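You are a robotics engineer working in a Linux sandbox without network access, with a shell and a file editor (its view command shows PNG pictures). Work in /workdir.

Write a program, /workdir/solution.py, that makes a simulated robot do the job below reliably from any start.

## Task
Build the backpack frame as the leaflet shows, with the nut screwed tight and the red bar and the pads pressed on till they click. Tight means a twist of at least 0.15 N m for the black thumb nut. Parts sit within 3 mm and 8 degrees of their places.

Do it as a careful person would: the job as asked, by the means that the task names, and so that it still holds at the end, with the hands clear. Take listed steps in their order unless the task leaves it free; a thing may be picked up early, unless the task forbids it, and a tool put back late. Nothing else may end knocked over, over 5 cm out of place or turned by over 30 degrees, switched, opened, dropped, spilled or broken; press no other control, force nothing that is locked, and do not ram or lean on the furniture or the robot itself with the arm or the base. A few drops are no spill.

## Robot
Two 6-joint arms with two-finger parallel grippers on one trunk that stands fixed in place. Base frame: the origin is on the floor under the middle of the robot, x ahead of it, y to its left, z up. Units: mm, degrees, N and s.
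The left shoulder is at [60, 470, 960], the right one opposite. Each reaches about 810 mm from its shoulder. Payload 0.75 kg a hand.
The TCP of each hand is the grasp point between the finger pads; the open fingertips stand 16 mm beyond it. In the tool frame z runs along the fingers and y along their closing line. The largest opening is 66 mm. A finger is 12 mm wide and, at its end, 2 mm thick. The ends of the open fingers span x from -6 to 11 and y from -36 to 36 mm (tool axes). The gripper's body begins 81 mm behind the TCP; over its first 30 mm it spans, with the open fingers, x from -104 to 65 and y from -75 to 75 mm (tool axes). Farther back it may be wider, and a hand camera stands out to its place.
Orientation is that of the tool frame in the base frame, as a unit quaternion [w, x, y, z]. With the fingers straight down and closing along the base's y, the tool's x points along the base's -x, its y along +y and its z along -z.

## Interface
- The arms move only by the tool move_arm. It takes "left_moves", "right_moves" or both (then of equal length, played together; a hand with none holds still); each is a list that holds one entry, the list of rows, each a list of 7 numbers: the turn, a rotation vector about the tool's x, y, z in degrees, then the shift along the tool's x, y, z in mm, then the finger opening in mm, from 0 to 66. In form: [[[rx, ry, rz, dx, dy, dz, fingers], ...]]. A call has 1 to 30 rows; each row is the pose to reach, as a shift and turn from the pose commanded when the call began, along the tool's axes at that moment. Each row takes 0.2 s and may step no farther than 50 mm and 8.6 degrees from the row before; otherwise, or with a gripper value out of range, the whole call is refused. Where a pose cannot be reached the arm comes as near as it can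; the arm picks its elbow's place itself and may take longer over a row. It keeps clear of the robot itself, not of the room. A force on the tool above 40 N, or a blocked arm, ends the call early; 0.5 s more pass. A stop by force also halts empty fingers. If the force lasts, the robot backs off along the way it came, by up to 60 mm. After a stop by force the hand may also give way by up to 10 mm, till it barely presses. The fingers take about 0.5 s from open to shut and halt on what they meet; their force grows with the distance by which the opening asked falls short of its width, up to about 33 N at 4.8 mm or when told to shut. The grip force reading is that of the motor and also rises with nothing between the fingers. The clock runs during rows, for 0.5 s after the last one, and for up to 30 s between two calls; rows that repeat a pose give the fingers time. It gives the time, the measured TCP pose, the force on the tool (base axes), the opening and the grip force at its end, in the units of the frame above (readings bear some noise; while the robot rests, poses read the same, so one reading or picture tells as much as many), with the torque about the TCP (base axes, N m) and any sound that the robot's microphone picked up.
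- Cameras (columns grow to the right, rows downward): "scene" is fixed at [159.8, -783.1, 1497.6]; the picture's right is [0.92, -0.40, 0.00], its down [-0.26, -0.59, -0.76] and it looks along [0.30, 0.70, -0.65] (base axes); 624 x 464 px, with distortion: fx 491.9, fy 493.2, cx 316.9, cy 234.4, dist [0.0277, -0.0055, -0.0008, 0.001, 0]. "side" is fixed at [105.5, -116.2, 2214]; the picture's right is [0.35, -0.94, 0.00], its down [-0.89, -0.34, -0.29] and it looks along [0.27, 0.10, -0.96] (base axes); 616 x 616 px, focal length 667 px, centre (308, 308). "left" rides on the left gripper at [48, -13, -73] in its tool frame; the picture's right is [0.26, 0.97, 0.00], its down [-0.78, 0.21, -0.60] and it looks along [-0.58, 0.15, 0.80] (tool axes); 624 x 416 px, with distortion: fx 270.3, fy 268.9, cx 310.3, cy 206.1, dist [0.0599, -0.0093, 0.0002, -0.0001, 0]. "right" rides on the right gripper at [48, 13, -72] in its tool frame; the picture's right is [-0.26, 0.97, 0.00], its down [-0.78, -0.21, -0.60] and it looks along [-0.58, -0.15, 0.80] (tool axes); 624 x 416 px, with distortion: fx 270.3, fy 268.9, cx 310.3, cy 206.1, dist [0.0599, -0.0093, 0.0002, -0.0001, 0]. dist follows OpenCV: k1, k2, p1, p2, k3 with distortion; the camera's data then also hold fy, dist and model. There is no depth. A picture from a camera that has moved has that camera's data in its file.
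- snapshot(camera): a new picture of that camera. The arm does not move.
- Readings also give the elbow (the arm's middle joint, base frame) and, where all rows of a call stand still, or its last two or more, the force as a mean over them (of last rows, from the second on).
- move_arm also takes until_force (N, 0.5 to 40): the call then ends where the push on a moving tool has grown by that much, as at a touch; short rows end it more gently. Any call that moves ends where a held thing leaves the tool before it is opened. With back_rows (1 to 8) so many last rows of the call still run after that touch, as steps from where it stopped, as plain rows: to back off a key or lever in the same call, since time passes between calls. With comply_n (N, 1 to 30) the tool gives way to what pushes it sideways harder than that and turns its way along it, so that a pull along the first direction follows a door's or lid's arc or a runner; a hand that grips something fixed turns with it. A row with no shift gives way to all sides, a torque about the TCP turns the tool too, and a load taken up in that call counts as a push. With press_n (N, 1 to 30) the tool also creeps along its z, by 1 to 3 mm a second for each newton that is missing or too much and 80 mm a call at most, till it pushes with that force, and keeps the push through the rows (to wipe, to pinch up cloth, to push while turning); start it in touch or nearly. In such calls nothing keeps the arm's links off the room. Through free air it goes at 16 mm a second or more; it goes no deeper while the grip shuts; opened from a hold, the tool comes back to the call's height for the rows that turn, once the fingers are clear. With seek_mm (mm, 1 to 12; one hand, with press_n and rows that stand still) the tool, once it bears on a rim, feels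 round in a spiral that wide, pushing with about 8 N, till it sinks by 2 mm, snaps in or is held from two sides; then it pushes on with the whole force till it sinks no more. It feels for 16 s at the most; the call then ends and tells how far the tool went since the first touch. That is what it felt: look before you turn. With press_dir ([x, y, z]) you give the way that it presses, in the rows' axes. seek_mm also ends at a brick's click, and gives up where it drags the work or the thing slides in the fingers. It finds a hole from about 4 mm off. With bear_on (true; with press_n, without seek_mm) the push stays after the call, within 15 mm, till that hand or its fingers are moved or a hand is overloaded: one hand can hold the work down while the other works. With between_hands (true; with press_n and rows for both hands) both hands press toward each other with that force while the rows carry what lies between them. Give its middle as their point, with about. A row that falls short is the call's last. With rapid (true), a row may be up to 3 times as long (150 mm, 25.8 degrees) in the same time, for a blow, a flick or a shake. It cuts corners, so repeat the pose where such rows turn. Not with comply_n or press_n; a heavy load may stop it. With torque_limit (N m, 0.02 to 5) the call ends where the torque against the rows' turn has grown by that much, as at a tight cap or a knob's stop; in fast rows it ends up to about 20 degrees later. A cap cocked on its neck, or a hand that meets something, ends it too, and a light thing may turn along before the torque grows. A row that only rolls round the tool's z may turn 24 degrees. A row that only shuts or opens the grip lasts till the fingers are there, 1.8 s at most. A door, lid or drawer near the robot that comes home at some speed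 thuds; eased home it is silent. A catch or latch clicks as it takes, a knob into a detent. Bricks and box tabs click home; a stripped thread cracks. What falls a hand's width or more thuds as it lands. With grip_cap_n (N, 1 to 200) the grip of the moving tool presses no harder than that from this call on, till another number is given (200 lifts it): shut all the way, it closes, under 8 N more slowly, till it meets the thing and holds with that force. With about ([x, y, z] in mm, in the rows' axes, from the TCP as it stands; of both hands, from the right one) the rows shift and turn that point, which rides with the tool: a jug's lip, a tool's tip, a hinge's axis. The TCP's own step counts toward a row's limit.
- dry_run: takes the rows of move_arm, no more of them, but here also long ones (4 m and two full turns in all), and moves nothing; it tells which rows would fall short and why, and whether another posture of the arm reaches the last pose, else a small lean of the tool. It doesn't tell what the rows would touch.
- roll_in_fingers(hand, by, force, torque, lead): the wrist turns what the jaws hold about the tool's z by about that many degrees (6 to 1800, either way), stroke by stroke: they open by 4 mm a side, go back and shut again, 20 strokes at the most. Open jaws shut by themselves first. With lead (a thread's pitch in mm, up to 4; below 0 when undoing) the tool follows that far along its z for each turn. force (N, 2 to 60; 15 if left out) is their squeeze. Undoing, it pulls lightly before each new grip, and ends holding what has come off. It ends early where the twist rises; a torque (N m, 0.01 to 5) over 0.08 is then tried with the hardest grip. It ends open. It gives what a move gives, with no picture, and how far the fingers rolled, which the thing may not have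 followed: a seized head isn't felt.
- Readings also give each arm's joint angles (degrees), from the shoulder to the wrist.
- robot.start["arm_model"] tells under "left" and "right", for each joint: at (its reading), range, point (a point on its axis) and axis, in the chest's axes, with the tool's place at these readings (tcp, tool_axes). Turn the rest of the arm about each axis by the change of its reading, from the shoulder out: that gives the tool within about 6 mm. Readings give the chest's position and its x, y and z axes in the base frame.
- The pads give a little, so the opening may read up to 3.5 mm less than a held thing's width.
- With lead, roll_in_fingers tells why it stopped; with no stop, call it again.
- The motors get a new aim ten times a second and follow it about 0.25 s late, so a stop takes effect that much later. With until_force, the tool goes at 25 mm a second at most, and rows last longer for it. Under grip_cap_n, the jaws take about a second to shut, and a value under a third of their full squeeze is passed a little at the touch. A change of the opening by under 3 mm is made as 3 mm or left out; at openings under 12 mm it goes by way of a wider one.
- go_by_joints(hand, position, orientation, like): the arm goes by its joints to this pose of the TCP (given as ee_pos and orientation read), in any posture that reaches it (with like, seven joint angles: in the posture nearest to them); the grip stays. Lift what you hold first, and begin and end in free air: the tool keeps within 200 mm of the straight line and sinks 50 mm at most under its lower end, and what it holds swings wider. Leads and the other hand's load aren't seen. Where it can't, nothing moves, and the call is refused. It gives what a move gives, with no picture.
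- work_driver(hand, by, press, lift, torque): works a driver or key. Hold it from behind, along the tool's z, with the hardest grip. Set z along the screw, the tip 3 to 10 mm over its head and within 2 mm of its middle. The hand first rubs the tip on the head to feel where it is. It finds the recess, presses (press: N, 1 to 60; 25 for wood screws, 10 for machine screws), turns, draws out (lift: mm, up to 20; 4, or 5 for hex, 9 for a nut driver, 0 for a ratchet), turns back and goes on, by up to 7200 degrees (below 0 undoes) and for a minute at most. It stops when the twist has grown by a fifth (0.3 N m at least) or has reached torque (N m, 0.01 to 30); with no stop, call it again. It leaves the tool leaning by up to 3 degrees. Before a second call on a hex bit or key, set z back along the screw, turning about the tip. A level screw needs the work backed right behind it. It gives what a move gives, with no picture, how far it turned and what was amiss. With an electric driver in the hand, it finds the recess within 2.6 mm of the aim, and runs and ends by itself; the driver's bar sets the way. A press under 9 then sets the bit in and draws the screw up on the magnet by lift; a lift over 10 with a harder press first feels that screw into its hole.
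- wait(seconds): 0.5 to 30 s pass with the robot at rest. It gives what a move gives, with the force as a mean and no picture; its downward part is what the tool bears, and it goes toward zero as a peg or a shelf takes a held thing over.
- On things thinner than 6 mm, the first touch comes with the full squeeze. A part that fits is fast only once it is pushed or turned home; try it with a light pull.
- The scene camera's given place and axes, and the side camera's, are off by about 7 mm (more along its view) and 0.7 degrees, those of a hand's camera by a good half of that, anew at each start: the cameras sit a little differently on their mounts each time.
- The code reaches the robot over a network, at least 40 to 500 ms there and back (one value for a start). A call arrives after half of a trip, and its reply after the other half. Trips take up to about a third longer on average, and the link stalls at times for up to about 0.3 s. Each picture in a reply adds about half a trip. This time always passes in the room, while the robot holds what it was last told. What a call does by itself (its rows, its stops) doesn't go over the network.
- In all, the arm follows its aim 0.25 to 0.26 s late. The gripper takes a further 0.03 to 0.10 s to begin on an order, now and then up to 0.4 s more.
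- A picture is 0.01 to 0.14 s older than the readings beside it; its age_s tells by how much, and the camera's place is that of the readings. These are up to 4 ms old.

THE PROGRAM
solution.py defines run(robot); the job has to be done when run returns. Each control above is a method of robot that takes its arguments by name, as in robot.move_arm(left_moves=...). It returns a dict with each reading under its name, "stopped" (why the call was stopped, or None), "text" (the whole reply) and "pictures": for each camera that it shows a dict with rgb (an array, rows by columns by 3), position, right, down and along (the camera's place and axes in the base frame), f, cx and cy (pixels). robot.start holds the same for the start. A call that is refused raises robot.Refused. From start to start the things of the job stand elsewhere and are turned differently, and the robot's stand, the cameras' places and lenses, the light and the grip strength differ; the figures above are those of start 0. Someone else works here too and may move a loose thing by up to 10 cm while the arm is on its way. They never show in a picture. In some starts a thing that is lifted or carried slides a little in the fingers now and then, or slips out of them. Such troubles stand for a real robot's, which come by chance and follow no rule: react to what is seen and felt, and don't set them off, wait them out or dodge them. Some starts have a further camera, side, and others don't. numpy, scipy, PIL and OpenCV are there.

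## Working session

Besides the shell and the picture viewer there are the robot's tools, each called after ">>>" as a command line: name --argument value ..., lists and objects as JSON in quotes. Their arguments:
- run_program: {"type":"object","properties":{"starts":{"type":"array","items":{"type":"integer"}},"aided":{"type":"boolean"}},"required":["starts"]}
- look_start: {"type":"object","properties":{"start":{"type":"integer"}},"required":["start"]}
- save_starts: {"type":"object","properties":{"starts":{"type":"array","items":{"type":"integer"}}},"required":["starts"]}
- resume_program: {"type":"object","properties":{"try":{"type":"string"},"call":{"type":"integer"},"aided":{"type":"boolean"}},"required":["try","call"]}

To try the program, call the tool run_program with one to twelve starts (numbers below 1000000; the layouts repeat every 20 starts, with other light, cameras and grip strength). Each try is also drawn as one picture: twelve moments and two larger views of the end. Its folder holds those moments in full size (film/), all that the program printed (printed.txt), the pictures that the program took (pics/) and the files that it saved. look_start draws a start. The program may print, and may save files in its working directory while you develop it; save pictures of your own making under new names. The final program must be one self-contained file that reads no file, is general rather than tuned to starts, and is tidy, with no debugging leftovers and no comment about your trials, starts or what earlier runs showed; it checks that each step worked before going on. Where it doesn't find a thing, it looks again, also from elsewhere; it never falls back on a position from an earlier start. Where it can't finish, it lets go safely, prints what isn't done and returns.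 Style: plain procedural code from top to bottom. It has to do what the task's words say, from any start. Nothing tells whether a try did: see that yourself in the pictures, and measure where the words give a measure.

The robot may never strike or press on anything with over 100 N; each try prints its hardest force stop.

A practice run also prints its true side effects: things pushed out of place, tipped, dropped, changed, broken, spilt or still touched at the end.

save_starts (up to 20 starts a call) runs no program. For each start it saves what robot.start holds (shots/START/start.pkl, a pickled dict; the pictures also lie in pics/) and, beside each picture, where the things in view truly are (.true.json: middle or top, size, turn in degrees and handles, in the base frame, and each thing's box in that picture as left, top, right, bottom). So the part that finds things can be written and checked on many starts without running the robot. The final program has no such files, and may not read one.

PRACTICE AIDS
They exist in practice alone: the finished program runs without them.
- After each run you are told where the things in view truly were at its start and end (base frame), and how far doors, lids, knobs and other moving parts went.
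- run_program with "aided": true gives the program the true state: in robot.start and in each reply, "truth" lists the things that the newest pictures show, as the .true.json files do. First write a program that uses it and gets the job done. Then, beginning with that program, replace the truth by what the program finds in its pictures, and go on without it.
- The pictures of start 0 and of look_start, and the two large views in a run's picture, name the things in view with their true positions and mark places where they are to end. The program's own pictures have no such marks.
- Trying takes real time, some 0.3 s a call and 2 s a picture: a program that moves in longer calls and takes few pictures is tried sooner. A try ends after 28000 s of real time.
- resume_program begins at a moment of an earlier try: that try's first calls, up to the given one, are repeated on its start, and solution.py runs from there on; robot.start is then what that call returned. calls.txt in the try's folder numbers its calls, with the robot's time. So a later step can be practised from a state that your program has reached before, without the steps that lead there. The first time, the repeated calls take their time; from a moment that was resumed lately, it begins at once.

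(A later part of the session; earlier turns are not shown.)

View /workdir/v/a.png

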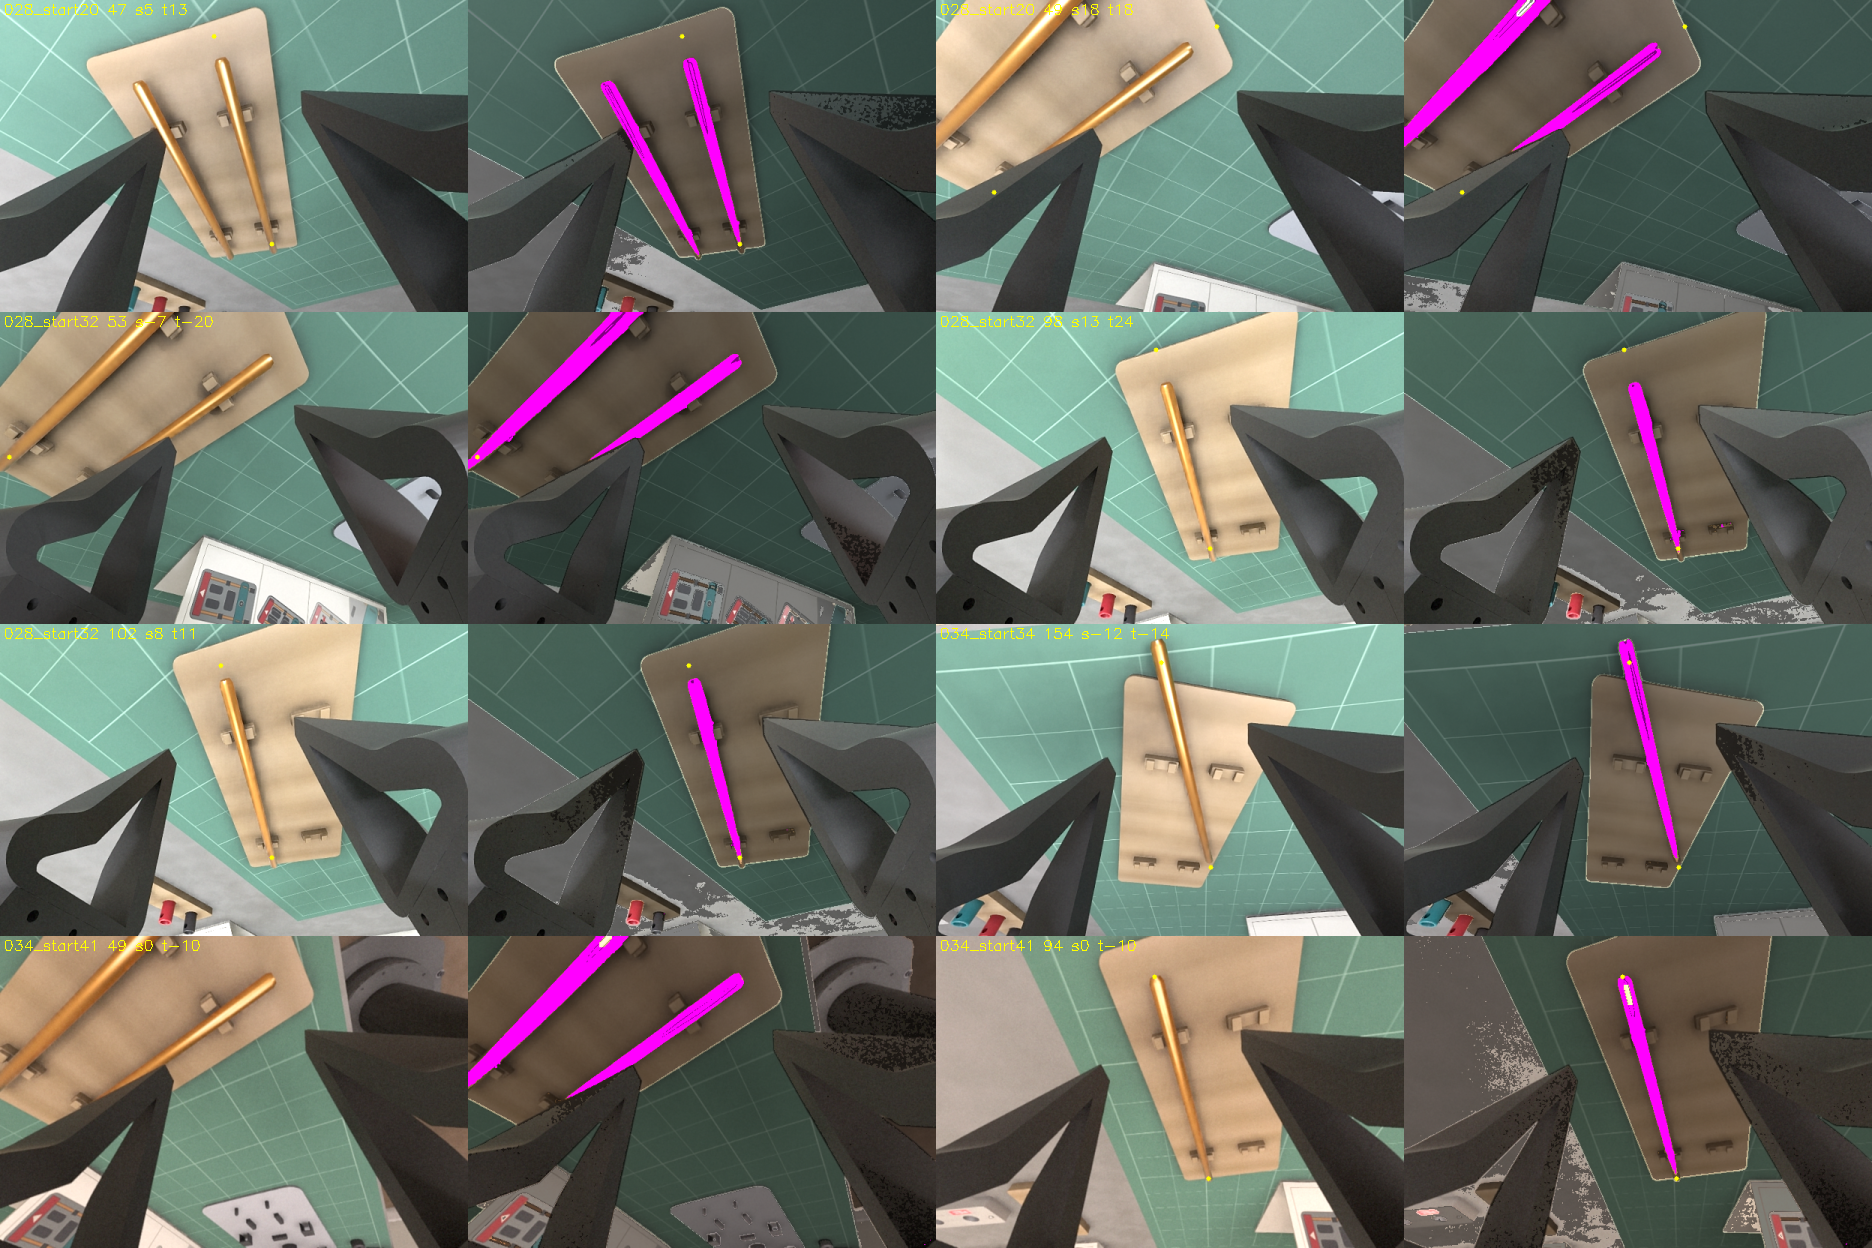

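```bash
cd /workdir; ls; wc -l src/*.py; cat src/70_grasping.py
```

```text
M.pkl
__pycache__
an.sh
ba.py
cal_fing.py
cal_kin.py
cal_sheet.py
dev.py
dev_start.py
drop.py
drop_23.pkl
drop_34.pkl
drop_41.pkl
drop_45.pkl
drop_46.pkl
drop_52.pkl
drop_59.pkl
e1.py
exp.py
exp0.py
explore_lib.py
fakeplan.py
fitparts.py
heldpads.pkl
hue.npy
kin.pkl
kin.py
ll.py
mk.sh
mkstate.py
models0.py
montage.py
none.py
pics
plan1.py
pr.sh
runs
sheetT.pkl
sheetT2.pkl
shots
solution.py
src
src_025
src_028
src_old
st.pkl
start0
stayviews.pkl
sub.py
t.py
t1.py
t_collect.py
t_drop.py
t_wb.py
v
vis0.py
x004.pkl
xlib.py
  104 src/10_geometry.py
  239 src/20_arms.py
  112 src/30_shapes.py
  183 src/40_vision.py
  127 src/45_maps.py
  203 src/50_looking.py
  152 src/60_survey.py
   89 src/65_planning.py
  220 src/70_grasping.py
  394 src/80_steps.py
   85 src/90_run.py
 1908 total
# ---------------------------------------------------------------- taking and laying down

REACH = 570.0        # how far from its shoulder a wrist may be while the hand presses
FINGERTIP = np.array([3.3, 0.0, 15.7])
NUT_HOLD = np.array([2.0, 0.0, 15.7])     # the nut is held between the pads' middle and the last joint's axis
NUT_STROKE = (-120.0, 140.0)     # the last joint's readings at both ends of a turn of the nut
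SLIP = spread_of(3, 0.8, 3.5, 1.5, 4, 1)     # how a part may shift between the fingers, in the tool's frame


def in_reach(hand, xy, more=0.0):
    return (np.linalg.norm(xy - ARM[hand]["shoulder"][:2], axis=-1) < REACH + more) & (xy[..., 0] > 300 - more)


def loose_parts():
    return [part for part in WORLD["parts"] if part["state"] == "loose"]


def forget(part):
    """Gives a part up as lost, so that it is searched for before the work goes on."""
    WORLD["parts"] = [other for other in WORLD["parts"] if other is not part]
    WORLD["last seen " + part["name"]] = place_of(part)[:3, 3]
    if ARM[part["hand"]]["holds"] is part:
        ARM[part["hand"]]["holds"] = None


def shift_to_ends(view, stay):
    """How far along itself a stay lies from its pose, going by where its colour ends."""
    points = np.stack(np.mgrid[-205:206, -2:3:2, 5:6], -1)[:, :, 0]
    _, seen, pixels = in_sight(view, apply(inv(camera(view)) @ stay["pose"], points))
    shown = classes(view)
    rod, bare = shown["copper"][pixels].any(1), (shown["ground"] | shown["sheet"])[pixels].all(1)
    shifts = np.arange(-80, 81)
    return shifts[np.argmax(np.convolve(seen.all(1) * np.where(rod, 1, -1.0 * bare), np.ones(251), "valid") - 0.2 * np.abs(shifts))]


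def look_again(view, part):
    """Corrects a loose part from a close view; returns by how much."""
    ways = []
    for yaw in (0, 180) if part["name"] == "bar" else (0,):
        trial = dict(part, pose=part["pose"] @ flat(0, 0, 0, yaw), spread=part["spread"] + loosely(part, 2))
        WORLD["parts"] = [trial if other is part else other for other in WORLD["parts"]]
        found = fit_part(view, trial)
        WORLD["parts"] = [part if other is trial else other for other in WORLD["parts"]]
        if adopt_part(trial, found):
            ways.append((found["met"], np.linalg.norm(found["x"][:3]) + yaw, trial))
    if not ways:
        forget(part)
        raise Mishap(f"the {part['name']} is not where it was")
    _, change, best = max(ways, key=lambda way: way[0])
    part.update(best)
    shift = shift_to_ends(view, part) if part["name"] == "stay" else 0
    if abs(shift) > 6:
        part.update(pose=part["pose"] @ pose((shift, 0, 0)), spread=loosely(part, 3))
        raise Mishap("the stay lies farther along than it seemed")
    return change


def ground(points):
    """The height of what lies under these points."""
    sheet = sheet_pose()
    on_sheet = (np.abs(apply(inv(sheet), points)[:, :2]) < (154, 94)).all(1)
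    return sheet[2, 3] - 3 + np.maximum(3 * on_sheet, BOARD * at_cells(WORLD["by boards"], points[:, :2]))


def finger_points(G, opening):
    levels = np.array([finger(opening, side, back)[4:] for side in (-1, 1) for back in (15.7, 11, 6, 0, -8)])
    return apply(G, np.vstack([levels, (levels + np.roll(levels, 1, 1)) / 2]).reshape(-1, 3))


def gap_to_others(part, points):
    things = [(other["shape"], place_of(other)) for other in WORLD["parts"] if other is not part] + [(SHEET["shape"], sheet_pose())]
    return min((apply(inv(T), points) @ piece["planes"][:, :3].T + piece["planes"][:, 3]).max(1).min()
               for shape, T in things for piece in shape if "planes" in piece)


def grips(part):
    """Ways to take a part across its width, handiest first: the cost, the hand in the part's frame, and that without the roll."""
    length, width, height = part["size"]
    is_round, out = length == width, []
    hand = pose((0, 0, 0), FINGERS_DOWN) @ pose(-(NUT_HOLD if is_round else FINGERTIP))
    for spin in range(0, 360, 30 if is_round else 180):
        for offset in (0,) if is_round else (0, -7, 7, -14, 14):
            for lean in range(-32, 33, 8):
                for roll in range(-20, 21, 10) if height > 10 else (0,):
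                    at, leant = flat(offset, 0, part["tips"], spin), pose(R=turn((0, lean, 0))) @ hand
                    out.append((abs(offset) / 7 + abs(lean) / 12 + abs(roll) / 6, at @ pose(R=turn((roll, 0, 0))) @ leant, at @ leant))
    return sorted(out, key=lambda grip: grip[0])


def lookout(seat):
    """The last joint's reading at which the camera over the nut's seat looks up the sheet, or as nearly as a stroke allows."""
    middle = np.mean(NUT_STROKE)
    return np.clip(middle + wrap(bearing("left", (sheet_pose() @ seat)[:3, 3]) - yaw_of(sheet_pose()) - middle), *NUT_STROKE)


def wound(seat, reading):
    """The nut's seat, turned so that the last joint has this reading over it."""
    centre = sheet_pose() @ seat
    return seat @ flat(0, 0, 0, bearing("left", centre[:3, 3]) - reading - yaw_of(centre))


def seats_for(part, seat):
    """The seat in every turn that the part fits it in."""
    if part["name"] == "nut":
        return [wound(seat, lookout(seat))]
    return [seat] if part["name"] == "bar" else [seat, seat @ flat(0, 0, 0, 180)]


def seat_cost(part, seat, X):
    """How awkward it is to bring a part that sits at X in the left hand onto a seat; inf if it cannot be done."""
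    if part["name"] == "nut":
        return 0.0 if tilt_of(X) > 173 and abs(X[0, 3] - NUT_HOLD[0]) < 3.5 else np.inf
    G = sheet_pose() @ seat @ inv(X)
    lean = 180 - tilt_of(G)
    return lean / 8 + abs(joints_for("left", G)[5]) / 200 if lean < 22 and slack("left", G) > 0.5 else np.inf


def choose_grasp(part, seat):
    """The hand's pose and opening that take a loose part clear of its neighbours, if possible ready for its seat."""
    T = part["pose"]
    if tilt_of(T) < np.clip(220 / part["size"][1], 4, 9):
        centre = pose((0, 0, part["size"][2] / 2))
        T = levelled(T @ centre) @ inv(centre)
    best = (np.inf, None, None)
    for cost, grip, squared in grips(part):
        if cost > best[0]:
            break
        G = T @ grip
        lean = 180 - tilt_of(G)
        if lean > 34 or G[0, 3] < 280 or slack("left", G) < 0.5:
            continue
        cost += lean / 15 + abs(joints_for("left", G)[5]) / 200
        if seat is not None:
            cost += min(8, *(seat_cost(part, way, inv(squared)) for way in seats_for(part, seat)))
        for margin in (8, 5.5, 3.5):
            opening = part["size"][1] + 2 * margin
            points = finger_points(G, opening)
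            lift = max(0, (ground(points) + 1.5 - points[:, 2]).max())
            if cost + lift / 2 + (8 - margin) / 3 < best[0]:
                tight = max(0, 3 - gap_to_others(part, points + lift * UP))
                best = min(best, (cost + lift / 2 + (8 - margin) / 3 + tight, raised(G, lift), opening), key=lambda choice: choice[0])
    if best[1] is None:
        raise Trouble(f"the {part['name']} is out of reach")
    return best[1:]


def close_on(robot, hand, G, opening, above, width):
    """Lowers the open fingers onto a grasp and shuts them on something of that width."""
    settle(robot, hand, raised(G, above), opening=opening)
    go_on(robot, hand, raised(G, above), G)
    if miss_of(hand, G)[1] < -np.clip(0.6 * above, 4, 6):
        raise Mishap("the fingers came down on something")
    if abs(set_fingers(robot, hand, 0) + 1 - width) > 3.5 + 0.03 * width:
        raise Mishap("the fingers did not close as they should")


def take(part):
    """Books a part as held, squared and centred by the flat fingers."""
    arm, centre = ARM[part["hand"]], np.array([0, 0, part["size"][2] / 2])
    X = inv(tool(part["hand"])) @ part["pose"]
    if part["name"] == "nut":
        X = X @ flat(0, 0, 0, heading(-X[0]))
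    R = turn(np.degrees(np.cross(X[:3, 1], (0, np.sign(X[1, 1]), 0)))) @ X[:3, :3]
    part.update(state="held", pose=pose(apply(X, centre) * (1, 0, 1) - R @ centre, R), gripped=arm["width"])
    arm["holds"] = part


def see_held(view, part):
    """Measures how a part sits in the fingers now; returns whether it showed."""
    part["spread"] = carried(SLIP, part["pose"]) + loosely(part, 1.5) * (part["name"] == "nut")
    return adopt_part(part, fit_part(view, part), 0.55)


def release(robot, part, state="loose"):
    """Opens the fingers a little and lifts them away."""
    arm, T = ARM[part["hand"]], place_of(part)
    part.update(state=state, pose=T if state == "loose" else inv(sheet_pose()) @ T, spread=loosely(part, 2))
    arm["holds"] = None
    set_fingers(robot, part["hand"], arm["width"] + 12)
    rise(robot, part["hand"])


def pick(robot, part, seat=None):
    """Lifts a loose part with the left hand."""
    above = part["size"][2] - part["tips"] + 3
    for _ in range(3):
        travel(robot, "left", raised(choose_grasp(part, seat)[0], above + 18), opening=66)
        if look_again(look(robot, "left"), part) < 3:
            break
    G, opening = choose_grasp(part, seat)
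    if miss_of("left", G)[2] > 10:
        travel(robot, "left", raised(G, above + 10))
    close_on(robot, "left", G, opening, above, part["size"][1])
    take(part)
    rise(robot, "left")


def lay_down(robot, part, kept_free=()):
    """Lays a held part on a bare patch of the mat, where upright fingers reach it again."""
    hand, T = part["hand"], place_of(part)
    taken = [footprint(SHEET, sheet_pose()), *kept_free] + [footprint(other, other["pose"]) for other in loose_parts()]
    room = room_in(WORLD["fixed"] | painted(taken) | ~WORLD["mat"])
    length, width, _ = part["size"]
    rim = np.vstack([rim_of(part), [(along, side * (width / 2 + 6)) for along in (-8, 8) for side in (-1, 1)]])
    cells = MAP_XY[::3, ::3][in_reach(hand, MAP_XY[::3, ::3], -10) & (room[::3, ::3] > width / 2 + 2)]
    places = np.array([(x, y, yaw) for x, y in cells for yaw in range(0, 360, 15)]).reshape(-1, 3)
    clear = at_cells(room, spots(places, *rim.T)).min(1)
    cost = np.linalg.norm(places[:, :2] - T[:2, 3], axis=1) / 100 + np.abs(wrap(places[:, 2] - yaw_of(T))) / 200 - np.minimum(clear, 18) / 3
    drop = min(lowest(part), finger_points(tool(hand), width)[:, 2].min()) - sheet_pose()[2, 3] + 1.5
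    for x, y, yaw in places[clear > 2][np.argsort(cost[clear > 2])][:3000]:
        G = flat(x, y, T[2, 3] - drop, yaw) @ inv(levelled(T)) @ tool(hand)
        if slack(hand, G) > 2:
            travel(robot, hand, raised(G, 12))
            move(robot, hand, G, 3)
            release(robot, part)
            part.update(pose=flat(x, y, sheet_pose()[2, 3] - 3, yaw), spread=loosely(part, 3))
            return
    raise Trouble(f"there is no room to lay the {part['name']} down")
```

```bash
cd /workdir; cat src/80_steps.py src/90_run.py
```

```text
# ---------------------------------------------------------------- sliding the sheet

def slide(robot, places):
    """Slides the sheet along a route, as far as one handle stays in reach."""
    runs = np.cumprod(handles_in_reach(places, 18), 0).sum(0)
    handle = hand_pose((HANDLES[runs.argmax()], HANDLE_SIDE, FINGERTIP[2] + 4), 0)
    park(robot, "right")
    travel(robot, "left", raised(sheet_pose() @ handle, 45), opening=66)
    if not see_sheet(look(robot, "left"), 2) or np.linalg.norm(sheet_place() - places[0]) > 6:
        search_sheet(robot, "left")
        return
    close_on(robot, "left", sheet_pose() @ handle, 32, 15, 20)
    fine = np.array([np.interp(np.arange(1, 2 * runs.max() - 1) / 2, np.arange(len(places)), column) for column in places.T]).T
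    grip, z = inv(tool("left")) @ sheet_pose(), sheet_pose()[2, 3] + 1.5
    try:
        follow(robot, "left", [flat(x, y, z, yaw) @ handle for x, y, yaw in fine])
    finally:
        T = tool("left") @ grip
        WORLD["x"][[48, 49, 51]] = T[0, 3], T[1, 3], yaw_of(T)
        doubt_sheet(4, 2)
    set_fingers(robot, "left", 32)
    rise(robot, "left")
    set_fingers(robot, "left", 66)
    if not see_sheet(look(robot, "left")):
        search_sheet(robot, "left")


def clear_the_way(robot, jobs):
    """Takes away the loose part that is most in the way of the sheet; a stay is kept in the hand."""
    name, seat = jobs[0]
    places = route_for(jobs, room_for_sheet([]))
    parts = [part for part in loose_parts() if not on_sheet(part) and not ARM[part["hand"]]["holds"]]
    if places is None or not parts:
        raise Trouble(f"the sheet cannot be brought to where the {name} can be fitted")
    swept = list(spots(places, *footprint(SHEET, np.eye(4), 12).T))
    if name == "stay":
        swept.append(np.vstack([stay_lane(places[-1], pose((0, v, 0)) @ seat) for v in (-26, 26)]))
    room = room_in(painted(swept))
    part = min(parts, key=lambda part: np.percentile(room[painted([footprint(part, part["pose"])])], 10))
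    if part["name"] == "stay":
        grip_stay(robot, part)
    else:
        pick(robot, part)
        see_held(look(robot, "left"), part)
        lay_down(robot, part, swept)


def bring_sheet(robot, jobs):
    """Sees to it that the sheet lies where the first of these jobs can be done."""
    for _ in range(8):
        around = [part for part in loose_parts() if not on_sheet(part)]
        if suits(jobs[0], sheet_place(), room_for_sheet([part for part in around if part["name"] != "stay"]), 10):
            return
        places = route_for(jobs, room_for_sheet(around))
        if places is None:
            clear_the_way(robot, jobs)
        else:
            slide(robot, places)
    raise Trouble("the sheet does not come to where it is needed")


def put_sheet_back(robot):
    def away(places):
        return np.linalg.norm((places - WORLD["home"]) * (1, 1, 2), axis=-1)

    for _ in range(4):
        places = route(room_for_sheet([]), lambda places: -40 * away(places)) if away(sheet_place()) > 20 else None
        if places is None or len(places) < 2:
            return
        slide(robot, places)


def nearest_loose(name, seat):
    return min((part for part in loose_parts() if part["name"] == name),
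               key=lambda part: np.linalg.norm((part["pose"] - sheet_pose() @ seat)[:2, 3]))


def offset(part, seat):
    """How far a part is from its seat: shift and turn in the seat's frame."""
    return untwist(inv(sheet_pose() @ seat) @ place_of(part))


# ---------------------------------------------------------------- the stays

STAY_HOME = -136.5      # where along the sheet a stay's tip meets the end of its pocket


def stay_ends(part):
    """The tip and the rear end of a stay, in the sheet's frame."""
    return apply(inv(sheet_pose()) @ place_of(part), [(125, 0, 5), (-125, 0, 5)])


def in_channel(part):
    """Whether a stay has passed through one of the loops."""
    ends = stay_ends(part)
    return ends[:, 0].min() < 12 and (np.abs(np.abs(ends[:, 1]) - 62) < 9).all() and (ends[:, 2] < 12).all()


def stay_grasp(part):
    """The cost and the hand's pose for taking a stay near its rear end; the hand rolls round it where the wrist needs that."""
    choices = []
    for lean in range(STAY_LEAN, 0, -5):
        for roll in (0, -8, 8, -16, 16):
            G = levelled(part["pose"]) @ pose(R=turn((roll, 0, 0))) @ hand_pose((0, 0, 0), 0, lean)
            G[:3, 3] = apply(part["pose"], (-100, 0, 5)) + (part["tips"] - 5) * UP - G[:3, :3] @ (8.3, 0, FINGERTIP[2])
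            points = finger_points(G, 30)
            lift = max(0, (ground(points) + 1 - points[:, 2]).max())
            cost = (STAY_LEAN - lean) / 2 + abs(roll) / 8 + 2 * lift
            choices.append((cost if slack("right", G) > 0.5 else np.inf, raised(G, lift)))
    return min(choices, key=lambda choice: choice[0])


def look_at_stay(robot, part, along, turns):
    """A close view of a point of the stay, from the first of these directions that the right arm can manage."""
    target, yaw = apply(part["pose"], (along, 0, 5)), yaw_of(part["pose"])
    return next(filter(None, (look_at(robot, "right", target, 150, yaw + more) for more in turns)), None)


def grip_stay(robot, part):
    def handicap(T):
        if in_channel(part):
            return np.cos(np.radians(yaw_of(T) - yaw_of(sheet_pose())))
        return min(stay_grasp(dict(part, pose=T))[0], 99) - np.cos(np.radians(yaw_of(T) - bearing("right", T[:3, 3])))

    part["pose"] = min((part["pose"], part["pose"] @ flat(0, 0, 0, 180)), key=handicap)
    for along, turns in ((-105, (0, 20, -20)), (-90, (70, -70, 45, -45))):
        view = look_at_stay(robot, part, along, turns)
        if view and look_again(view, part) > 15:
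            raise Mishap("the stay has moved")
    cost, G = stay_grasp(part)
    if cost == np.inf:
        raise Trouble("a stay is out of reach")
    travel(robot, "right", raised(G, 25), opening=30)
    close_on(robot, "right", G, 30, 10, 10)
    take(part)


def feeding(part, seat, tip, height=0.0):
    """The hand's pose that has the stay's tip at that point of its channel, dipping slightly."""
    return sheet_pose() @ flat(tip, seat[1, 3], height, 180) @ pose(R=turn((0, 0.4, 0))) @ pose((-125, 0, 0)) @ inv(part["pose"])


def watch_stay(robot, part):
    """The left camera measures the held stay against the sheet; returns how far along the tip is."""
    view = look(robot, "left")
    check_sheet(view, 2)
    part["spread"] = spread_of(2, 2, 2, 0, 0.8, 1)
    adopt_part(part, fit_part(view, part))
    return stay_ends(part)[0, 0]


def post_watch(robot, seat):
    """Sets the left camera over the pocket, looking up the channel."""
    target, yaw = apply(sheet_pose(), (-140, 0.7 * seat[1, 3], 0)), yaw_of(sheet_pose())
    T = next((T for T in (vantage("left", target, 150, yaw + more) for more in (0, 20, -20)) if T is not None), None)
    if T is None:
        raise Trouble("the left camera cannot watch the stay")
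    travel(robot, "left", T, opening=66)


def carry_stay(robot, part, goal):
    """Carries a stay across; its tip curves toward the robot as far as it takes to pass what stands behind the work."""
    rise(robot, "right")
    rod, poses = apply(part["pose"], np.linspace((125, 0, 5), (0, 0, 5), 6)), path("right", goal, 6)
    first, last = apply(tool("right"), rod[0]), apply(goal, rod[0])
    t = np.arange(1, len(poses) + 1) / len(poses)

    def curved(bend):
        tips = first + np.outer(t, last - first) - np.outer(t * (1 - t) ** 2, (bend * np.linalg.norm(last - first), 0, 0))
        return [pose((tip - apply(T, rod[0])) * (1, 1, 0)) @ T for tip, T in zip(tips, poses)]

    def risk(T):
        return max(45 - at_cells(WORLD["room aloft"], apply(T, rod)[:, :2]).min(), -4 * slack("right", T), 0)

    follow(robot, "right", min(map(curved, (0, 0.4, -0.4, 0.8, 1.2, 1.6)), key=lambda way: sum(risk(T) ** 2 for T in way)))


def enter_loop(robot, part, seat):
    onward = -sheet_pose()[:3, 0]
    carry_stay(robot, part, feeding(part, seat, 50, CARRIED - sheet_pose()[2, 3]))
    see_held(look(robot, "right"), part)
    for _ in range(3):
        before = feeding(part, seat, 45, 4)
        settle(robot, "right", before, point=apply(part["pose"], (125, 0, 5)), side=1.5)
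        watch_stay(robot, part)
        if np.linalg.norm(stay_ends(part)[0] - (45, seat[1, 3], 9)) < 5:
            break
    settle(robot, "right", feeding(part, seat, 35), point=apply(part["pose"], (125, 0, 5)), side=1, onward=onward)
    move(robot, "right", feeding(part, seat, -5), 5)
    if watch_stay(robot, part) > 10:
        move(robot, "right", feeding(part, seat, 50), 7)
        raise Mishap("the stay missed its loop")


def insert_stay(robot, name, seat):
    part = ARM["right"]["holds"] or nearest_loose(name, seat)
    post_watch(robot, seat)
    if part["state"] == "loose":
        grip_stay(robot, part)
    if not in_channel(part):
        if slack("right", feeding(part, seat, STAY_HOME)) < -2:
            raise Mishap("the sheet lies too far off for this grip")
        enter_loop(robot, part, seat)
    for tip, step in ((-52, 7), (-98, 7), (STAY_HOME - 4, 4)):
        if stay_ends(part)[0, 0] > tip:
            move(robot, "right", feeding(part, seat, tip), step)
            watch_stay(robot, part)
    release(robot, part)
    view = look_at_stay(robot, part, -135, (0, 20, -20)) or look(robot, "right")
    check_sheet(view, 1.5)
    look_again(view, part)
    if not in_channel(part) or stay_ends(part)[0, 0] > STAY_HOME + 1.8:
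        raise Mishap("the stay is not home in its pocket")
    part.update(state="fitted", pose=seat)


# ---------------------------------------------------------------- the bar, the plate and the pads

def over(part, seat, height):
    """The left hand's pose that holds the part so high above its seat."""
    X = pose(part["pose"][:3, 3], FINGERS_DOWN) if part["name"] == "nut" else part["pose"]
    return raised(sheet_pose() @ seat, height) @ inv(X)


def see_both(robot, part, seat):
    """Measures the sheet and the held part in one picture; returns how far that moved the part's aim."""
    before, view = offset(part, seat), look(robot, "left")
    check_sheet(view)
    shown = see_held(view, part)
    if seat_cost(part, seat, part["pose"]) == np.inf:
        raise Awkward(f"the {part['name']} sits badly in the fingers")
    change = offset(part, seat) - before
    return np.linalg.norm(change[:3]) + 0.3 * np.linalg.norm(change[3:]) if shown else np.inf


def fetch(robot, name, seat):
    """Brings a part over its seat; returns it, and the seat turned the way it will take it."""
    part = ARM["left"]["holds"] or nearest_loose(name, seat)
    if part["state"] == "loose":
        pick(robot, part, seat)
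    if not see_held(look(robot, "left"), part):
        raise Awkward(f"the {name} does not show in the fingers")
    cost, seat = min(((seat_cost(part, way, part["pose"]), way) for way in seats_for(part, seat)), key=lambda choice: choice[0])
    if cost == np.inf:
        raise Awkward(f"the {name} cannot be fitted as it is held")
    travel(robot, "left", over(part, seat, CARRIED - (sheet_pose() @ seat)[2, 3]))
    see_both(robot, part, seat)
    return part, seat


def lower(robot, part, seat, heights, end):
    """Lines the part up by eye at each of these heights above its seat, then lowers it straight to the height end."""
    for height in heights:
        for _ in range(3):
            settle(robot, "left", over(part, seat, height), point=part["pose"][:3, 3])
            if see_both(robot, part, seat) < 2.5:
                break
    settle(robot, "left", over(part, seat, heights[-1]), point=part["pose"][:3, 3], side=0.35)
    WORLD["heard"] = ""
    go_on(robot, "left", over(part, seat, heights[-1]), over(part, seat, end))


def clicked():
    return "snap" in WORLD["heard"] or "click" in WORLD["heard"]


def press_on(robot, name, seat):
    part, seat = fetch(robot, name, seat)
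    lower(robot, part, seat, (16,) if name == "bar" else (12.5,), 0)
    resting = ARM["left"]["command"]
    try:
        for force in (19, 27):
            push = bearing_down("left", force)
            send(robot, "left", [resting + share * push for share in (0.25, 0.5, 0.75, 1, 1, 1, 0.5, 0)])
            if clicked():
                break
    except Mishap:
        if not clicked():
            raise
    doubt_sheet(3, 1.5)
    if not clicked():
        raise Mishap(f"the {name} did not click")
    try:
        release(robot, part, "fitted")
    finally:
        part["pose"] = seat


def seated(robot, part, seat):
    """Measures a part that was let go over its seat; returns its offset."""
    view = look(robot, "left")
    check_sheet(view, 1.5)
    if not adopt_part(part, fit_part(view, part), 0.5) or np.linalg.norm(offset(part, seat)[:2]) > 3:
        forget(part)
        raise Mishap(f"the {part['name']} is not on its seat")
    return offset(part, seat)


def lay_plate(robot, name, seat):
    part, seat = fetch(robot, name, seat)
    lower(robot, part, seat, (20, 9), -1)
    if offset(part, seat)[2] > 2.2:
        raise Mishap("the plate did not drop over its key")
    release(robot, part, "fitted")
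    set_fingers(robot, "left", 66)
    off = seated(robot, part, seat)
    if off[2] > 2.2 or np.linalg.norm(off[3:]) > 7:
        forget(part)
        raise Mishap("the plate does not lie flat on its key")


# ---------------------------------------------------------------- the nut

# Twists as read at the wrist, in N m.  Both leave the 0.15 that is asked for after the joint's friction;
# the lower one counts where the fingers slide round the nut before they reach the higher.
TIGHT, SLIDING = 0.28, 0.23
ROLL = np.eye(6)[5]


def turn_nut(robot, force, stride, hold=NUT_HOLD):
    """One stroke about the nut's axis, pressing down so that the sheet stays put; returns whether the nut felt tight."""
    arm, push, felt = ARM["left"], bearing_down("left", force), [0.0]
    send(robot, "left", [arm["command"] + push / 2, arm["command"] + push])
    while max(felt) < TIGHT and np.sum(np.array(felt) > SLIDING) < 2 and arm["command"][5] < NUT_STROKE[1] - 5:
        step = min(stride / 2 if felt[-1] > TIGHT / 2 else stride, NUT_STROKE[1] - arm["command"][5])
        axis, angles = forward("left", arm["command"]) @ pose(hold), np.linspace(0, step, int(step / 8) + 2)[1:]
        send(robot, "left", [joints("left", axis @ flat(0, 0, 0, angle) @ pose(-hold)) for angle in angles], rest=2)
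        felt.append(-arm["torque"] @ forward("left", arm["read"])[:3, 2])
        if arm["width"] < 20:
            raise Mishap("the fingers slid off the nut")
    send(robot, "left", [arm["command"] - push + ROLL * (arm["read"] - arm["command"])])
    return max(felt) > SLIDING


def spin_to(robot, reading):
    """Turns the last joint of the left arm alone."""
    way = reading - ARM["left"]["command"][5]
    rows = int(abs(way) / 22) + 1
    send(robot, "left", ARM["left"]["command"] + np.outer(np.arange(1, rows + 1) / rows * way, ROLL))


def nut_grasp(part, seat, reading):
    """The hand round the nut on its stud, with the fingertips clear of the plate."""
    height = max(offset(part, seat)[2] + 2, 5.5)
    return raised(sheet_pose() @ wound(seat, reading) @ hand_pose((0, 0, 0), 0) @ pose(-NUT_HOLD), height)


def measure_nut(robot, part, seat):
    """Lets go of the nut and returns how high it still stands above its seat."""
    set_fingers(robot, "left", 44)
    grasp = nut_grasp(part, seat, lookout(seat))
    if np.linalg.norm((grasp - tool("left"))[:2, 3]) > 7 or tool("left")[2, 3] > grasp[2, 3] + 15:
        travel(robot, "left", raised(grasp, 15))
    else:
        move(robot, "left", raised(tool("left"), grasp[2, 3] + 6 - tool("left")[2, 3]), 5)
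        spin_to(robot, lookout(seat))
    part["spread"] = spread_of(0.7, 0.7, 2.5, 0.5, 0.5, 0)
    return seated(robot, part, seat)[2]


def start_nut(robot, part, seat):
    """Sets the nut over the tip of its stud and gives it a first turn."""
    fetch(robot, "nut", seat)
    spin_to(robot, NUT_STROKE[0])
    lower(robot, part, wound(seat, NUT_STROKE[0]), (15,), 5.5)
    see_both(robot, part, seat)
    if offset(part, seat)[2] > 8.5 or np.linalg.norm(offset(part, seat)[:2]) > 1.7:
        raise Mishap("the nut did not slip over its stud")
    ARM["left"]["holds"], hold = None, part["pose"][:3, 3]
    part.update(state="fitted", pose=raised(seat, 7.5))
    turn_nut(robot, 4, 300, hold)


def screw_nut(robot, name, seat):
    part = next(part for part in WORLD["parts"] if part["name"] == name)
    if part["state"] != "fitted":
        start_nut(robot, part, seat)
    heights, tight = [], 0
    while tight < 2:
        heights.append(measure_nut(robot, part, seat))
        if len(heights) > 4 and heights[-1] > heights[-5] - 0.8:
            if heights[-1] > 6:
                part.update(state="loose", pose=place_of(part))
            raise Mishap("the nut does not run down its thread")
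        spin_to(robot, NUT_STROKE[0])
        close_on(robot, "left", nut_grasp(part, seat, NUT_STROKE[0]), 44, 0, part["size"][1])
        if heights[-1] > 2.2:
            turn_nut(robot, 4, 300)
        else:
            tight = tight + 1 if turn_nut(robot, 12, 10 if tight else 20) else 0
    set_fingers(robot, "left", 44)
    rise(robot, "left")


# ---------------------------------------------------------------- the whole job

# The leaflet's order: each part, and its seat in the sheet's frame.
JOBS = (("stay", flat(-11.5, -62, 0, 180)), ("stay", flat(-11.5, 62, 0, 180)), ("bar", flat(122, 0, 0, 90)),
        ("plate", flat(-82, 0, 13, 90)), ("nut", flat(-82, 0, 19, 0)), ("lumbar pad", flat(-18, 0, 0, 90)),
        ("shoulder pad", flat(62, 27, 0, 0)), ("shoulder pad", flat(62, -27, 0, 0)))
STEPS = {"stay": insert_stay, "bar": press_on, "plate": lay_plate, "nut": screw_nut, "lumbar pad": press_on, "shoulder pad": press_on}


def draw_back(robot):
    """Lifts both hands clear after a mishap; a part that is still held well stays in the fingers."""
    for hand in HANDS:
        arm = ARM[hand]
        part = arm["holds"]
        if part and arm["width"] < part["gripped"] - 4:
            forget(part)
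        elif part and part["name"] == "stay" and in_channel(part):
            release(robot, part)
        if not arm["holds"] and arm["opening"] == 0:
            set_fingers(robot, hand, min(arm["width"] + 12, 66))
        rise(robot, hand)


def find_missing(robot):
    """Searches for whatever was not where it was expected."""
    if WORLD.pop("sheet lost", False):
        search_sheet(robot, "right" if ARM["left"]["holds"] else "left")
        if ARM["left"]["holds"]:
            park(robot, "right")
    for name in lacking(KINDS):
        hand = KINDS[name]["hand"]
        park(robot, "left" if hand == "right" else "right")
        survey(robot, hand, [name], WORLD["last seen " + name])


def fit_next(robot, jobs):
    name, seat = jobs[0]
    find_missing(robot)
    if not ARM["left"]["holds"]:
        bring_sheet(robot, jobs)
    if name != "stay":
        park(robot, "right")
    try:
        STEPS[name](robot, name, seat)
    except Awkward:
        lay_down(robot, ARM["left"]["holds"])
        raise


def persist(robot, step, *arguments):
    """Does a step, drawing back and trying again after each mishap."""
    for attempt in range(8):
        try:
            if attempt:
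                draw_back(robot)
            return step(robot, *arguments)
        except (Mishap, robot.Refused) as mishap:
            print(f"Trying again: {mishap}")
    raise Trouble("a step failed again and again")


def withdraw(robot):
    """Lays down whatever is still held and takes the hands away."""
    draw_back(robot)
    for hand in HANDS:
        if ARM[hand]["holds"]:
            lay_down(robot, ARM[hand]["holds"])
        park(robot, hand)


def run(robot):
    done = 0
    try:
        persist(robot, look_round)
        for done in range(len(JOBS)):
            persist(robot, fit_next, JOBS[done:])
        done = len(JOBS)
        persist(robot, put_sheet_back)
        print("The frame is built.")
    except Trouble as trouble:
        print(f"Stopped, as {trouble}. Not done: {', '.join(name for name, _ in JOBS[done:]) or 'putting the sheet back'}.")
    try:
        persist(robot, withdraw)
    except Trouble as trouble:
        print(f"The hands could not be cleared, as {trouble}.")
```

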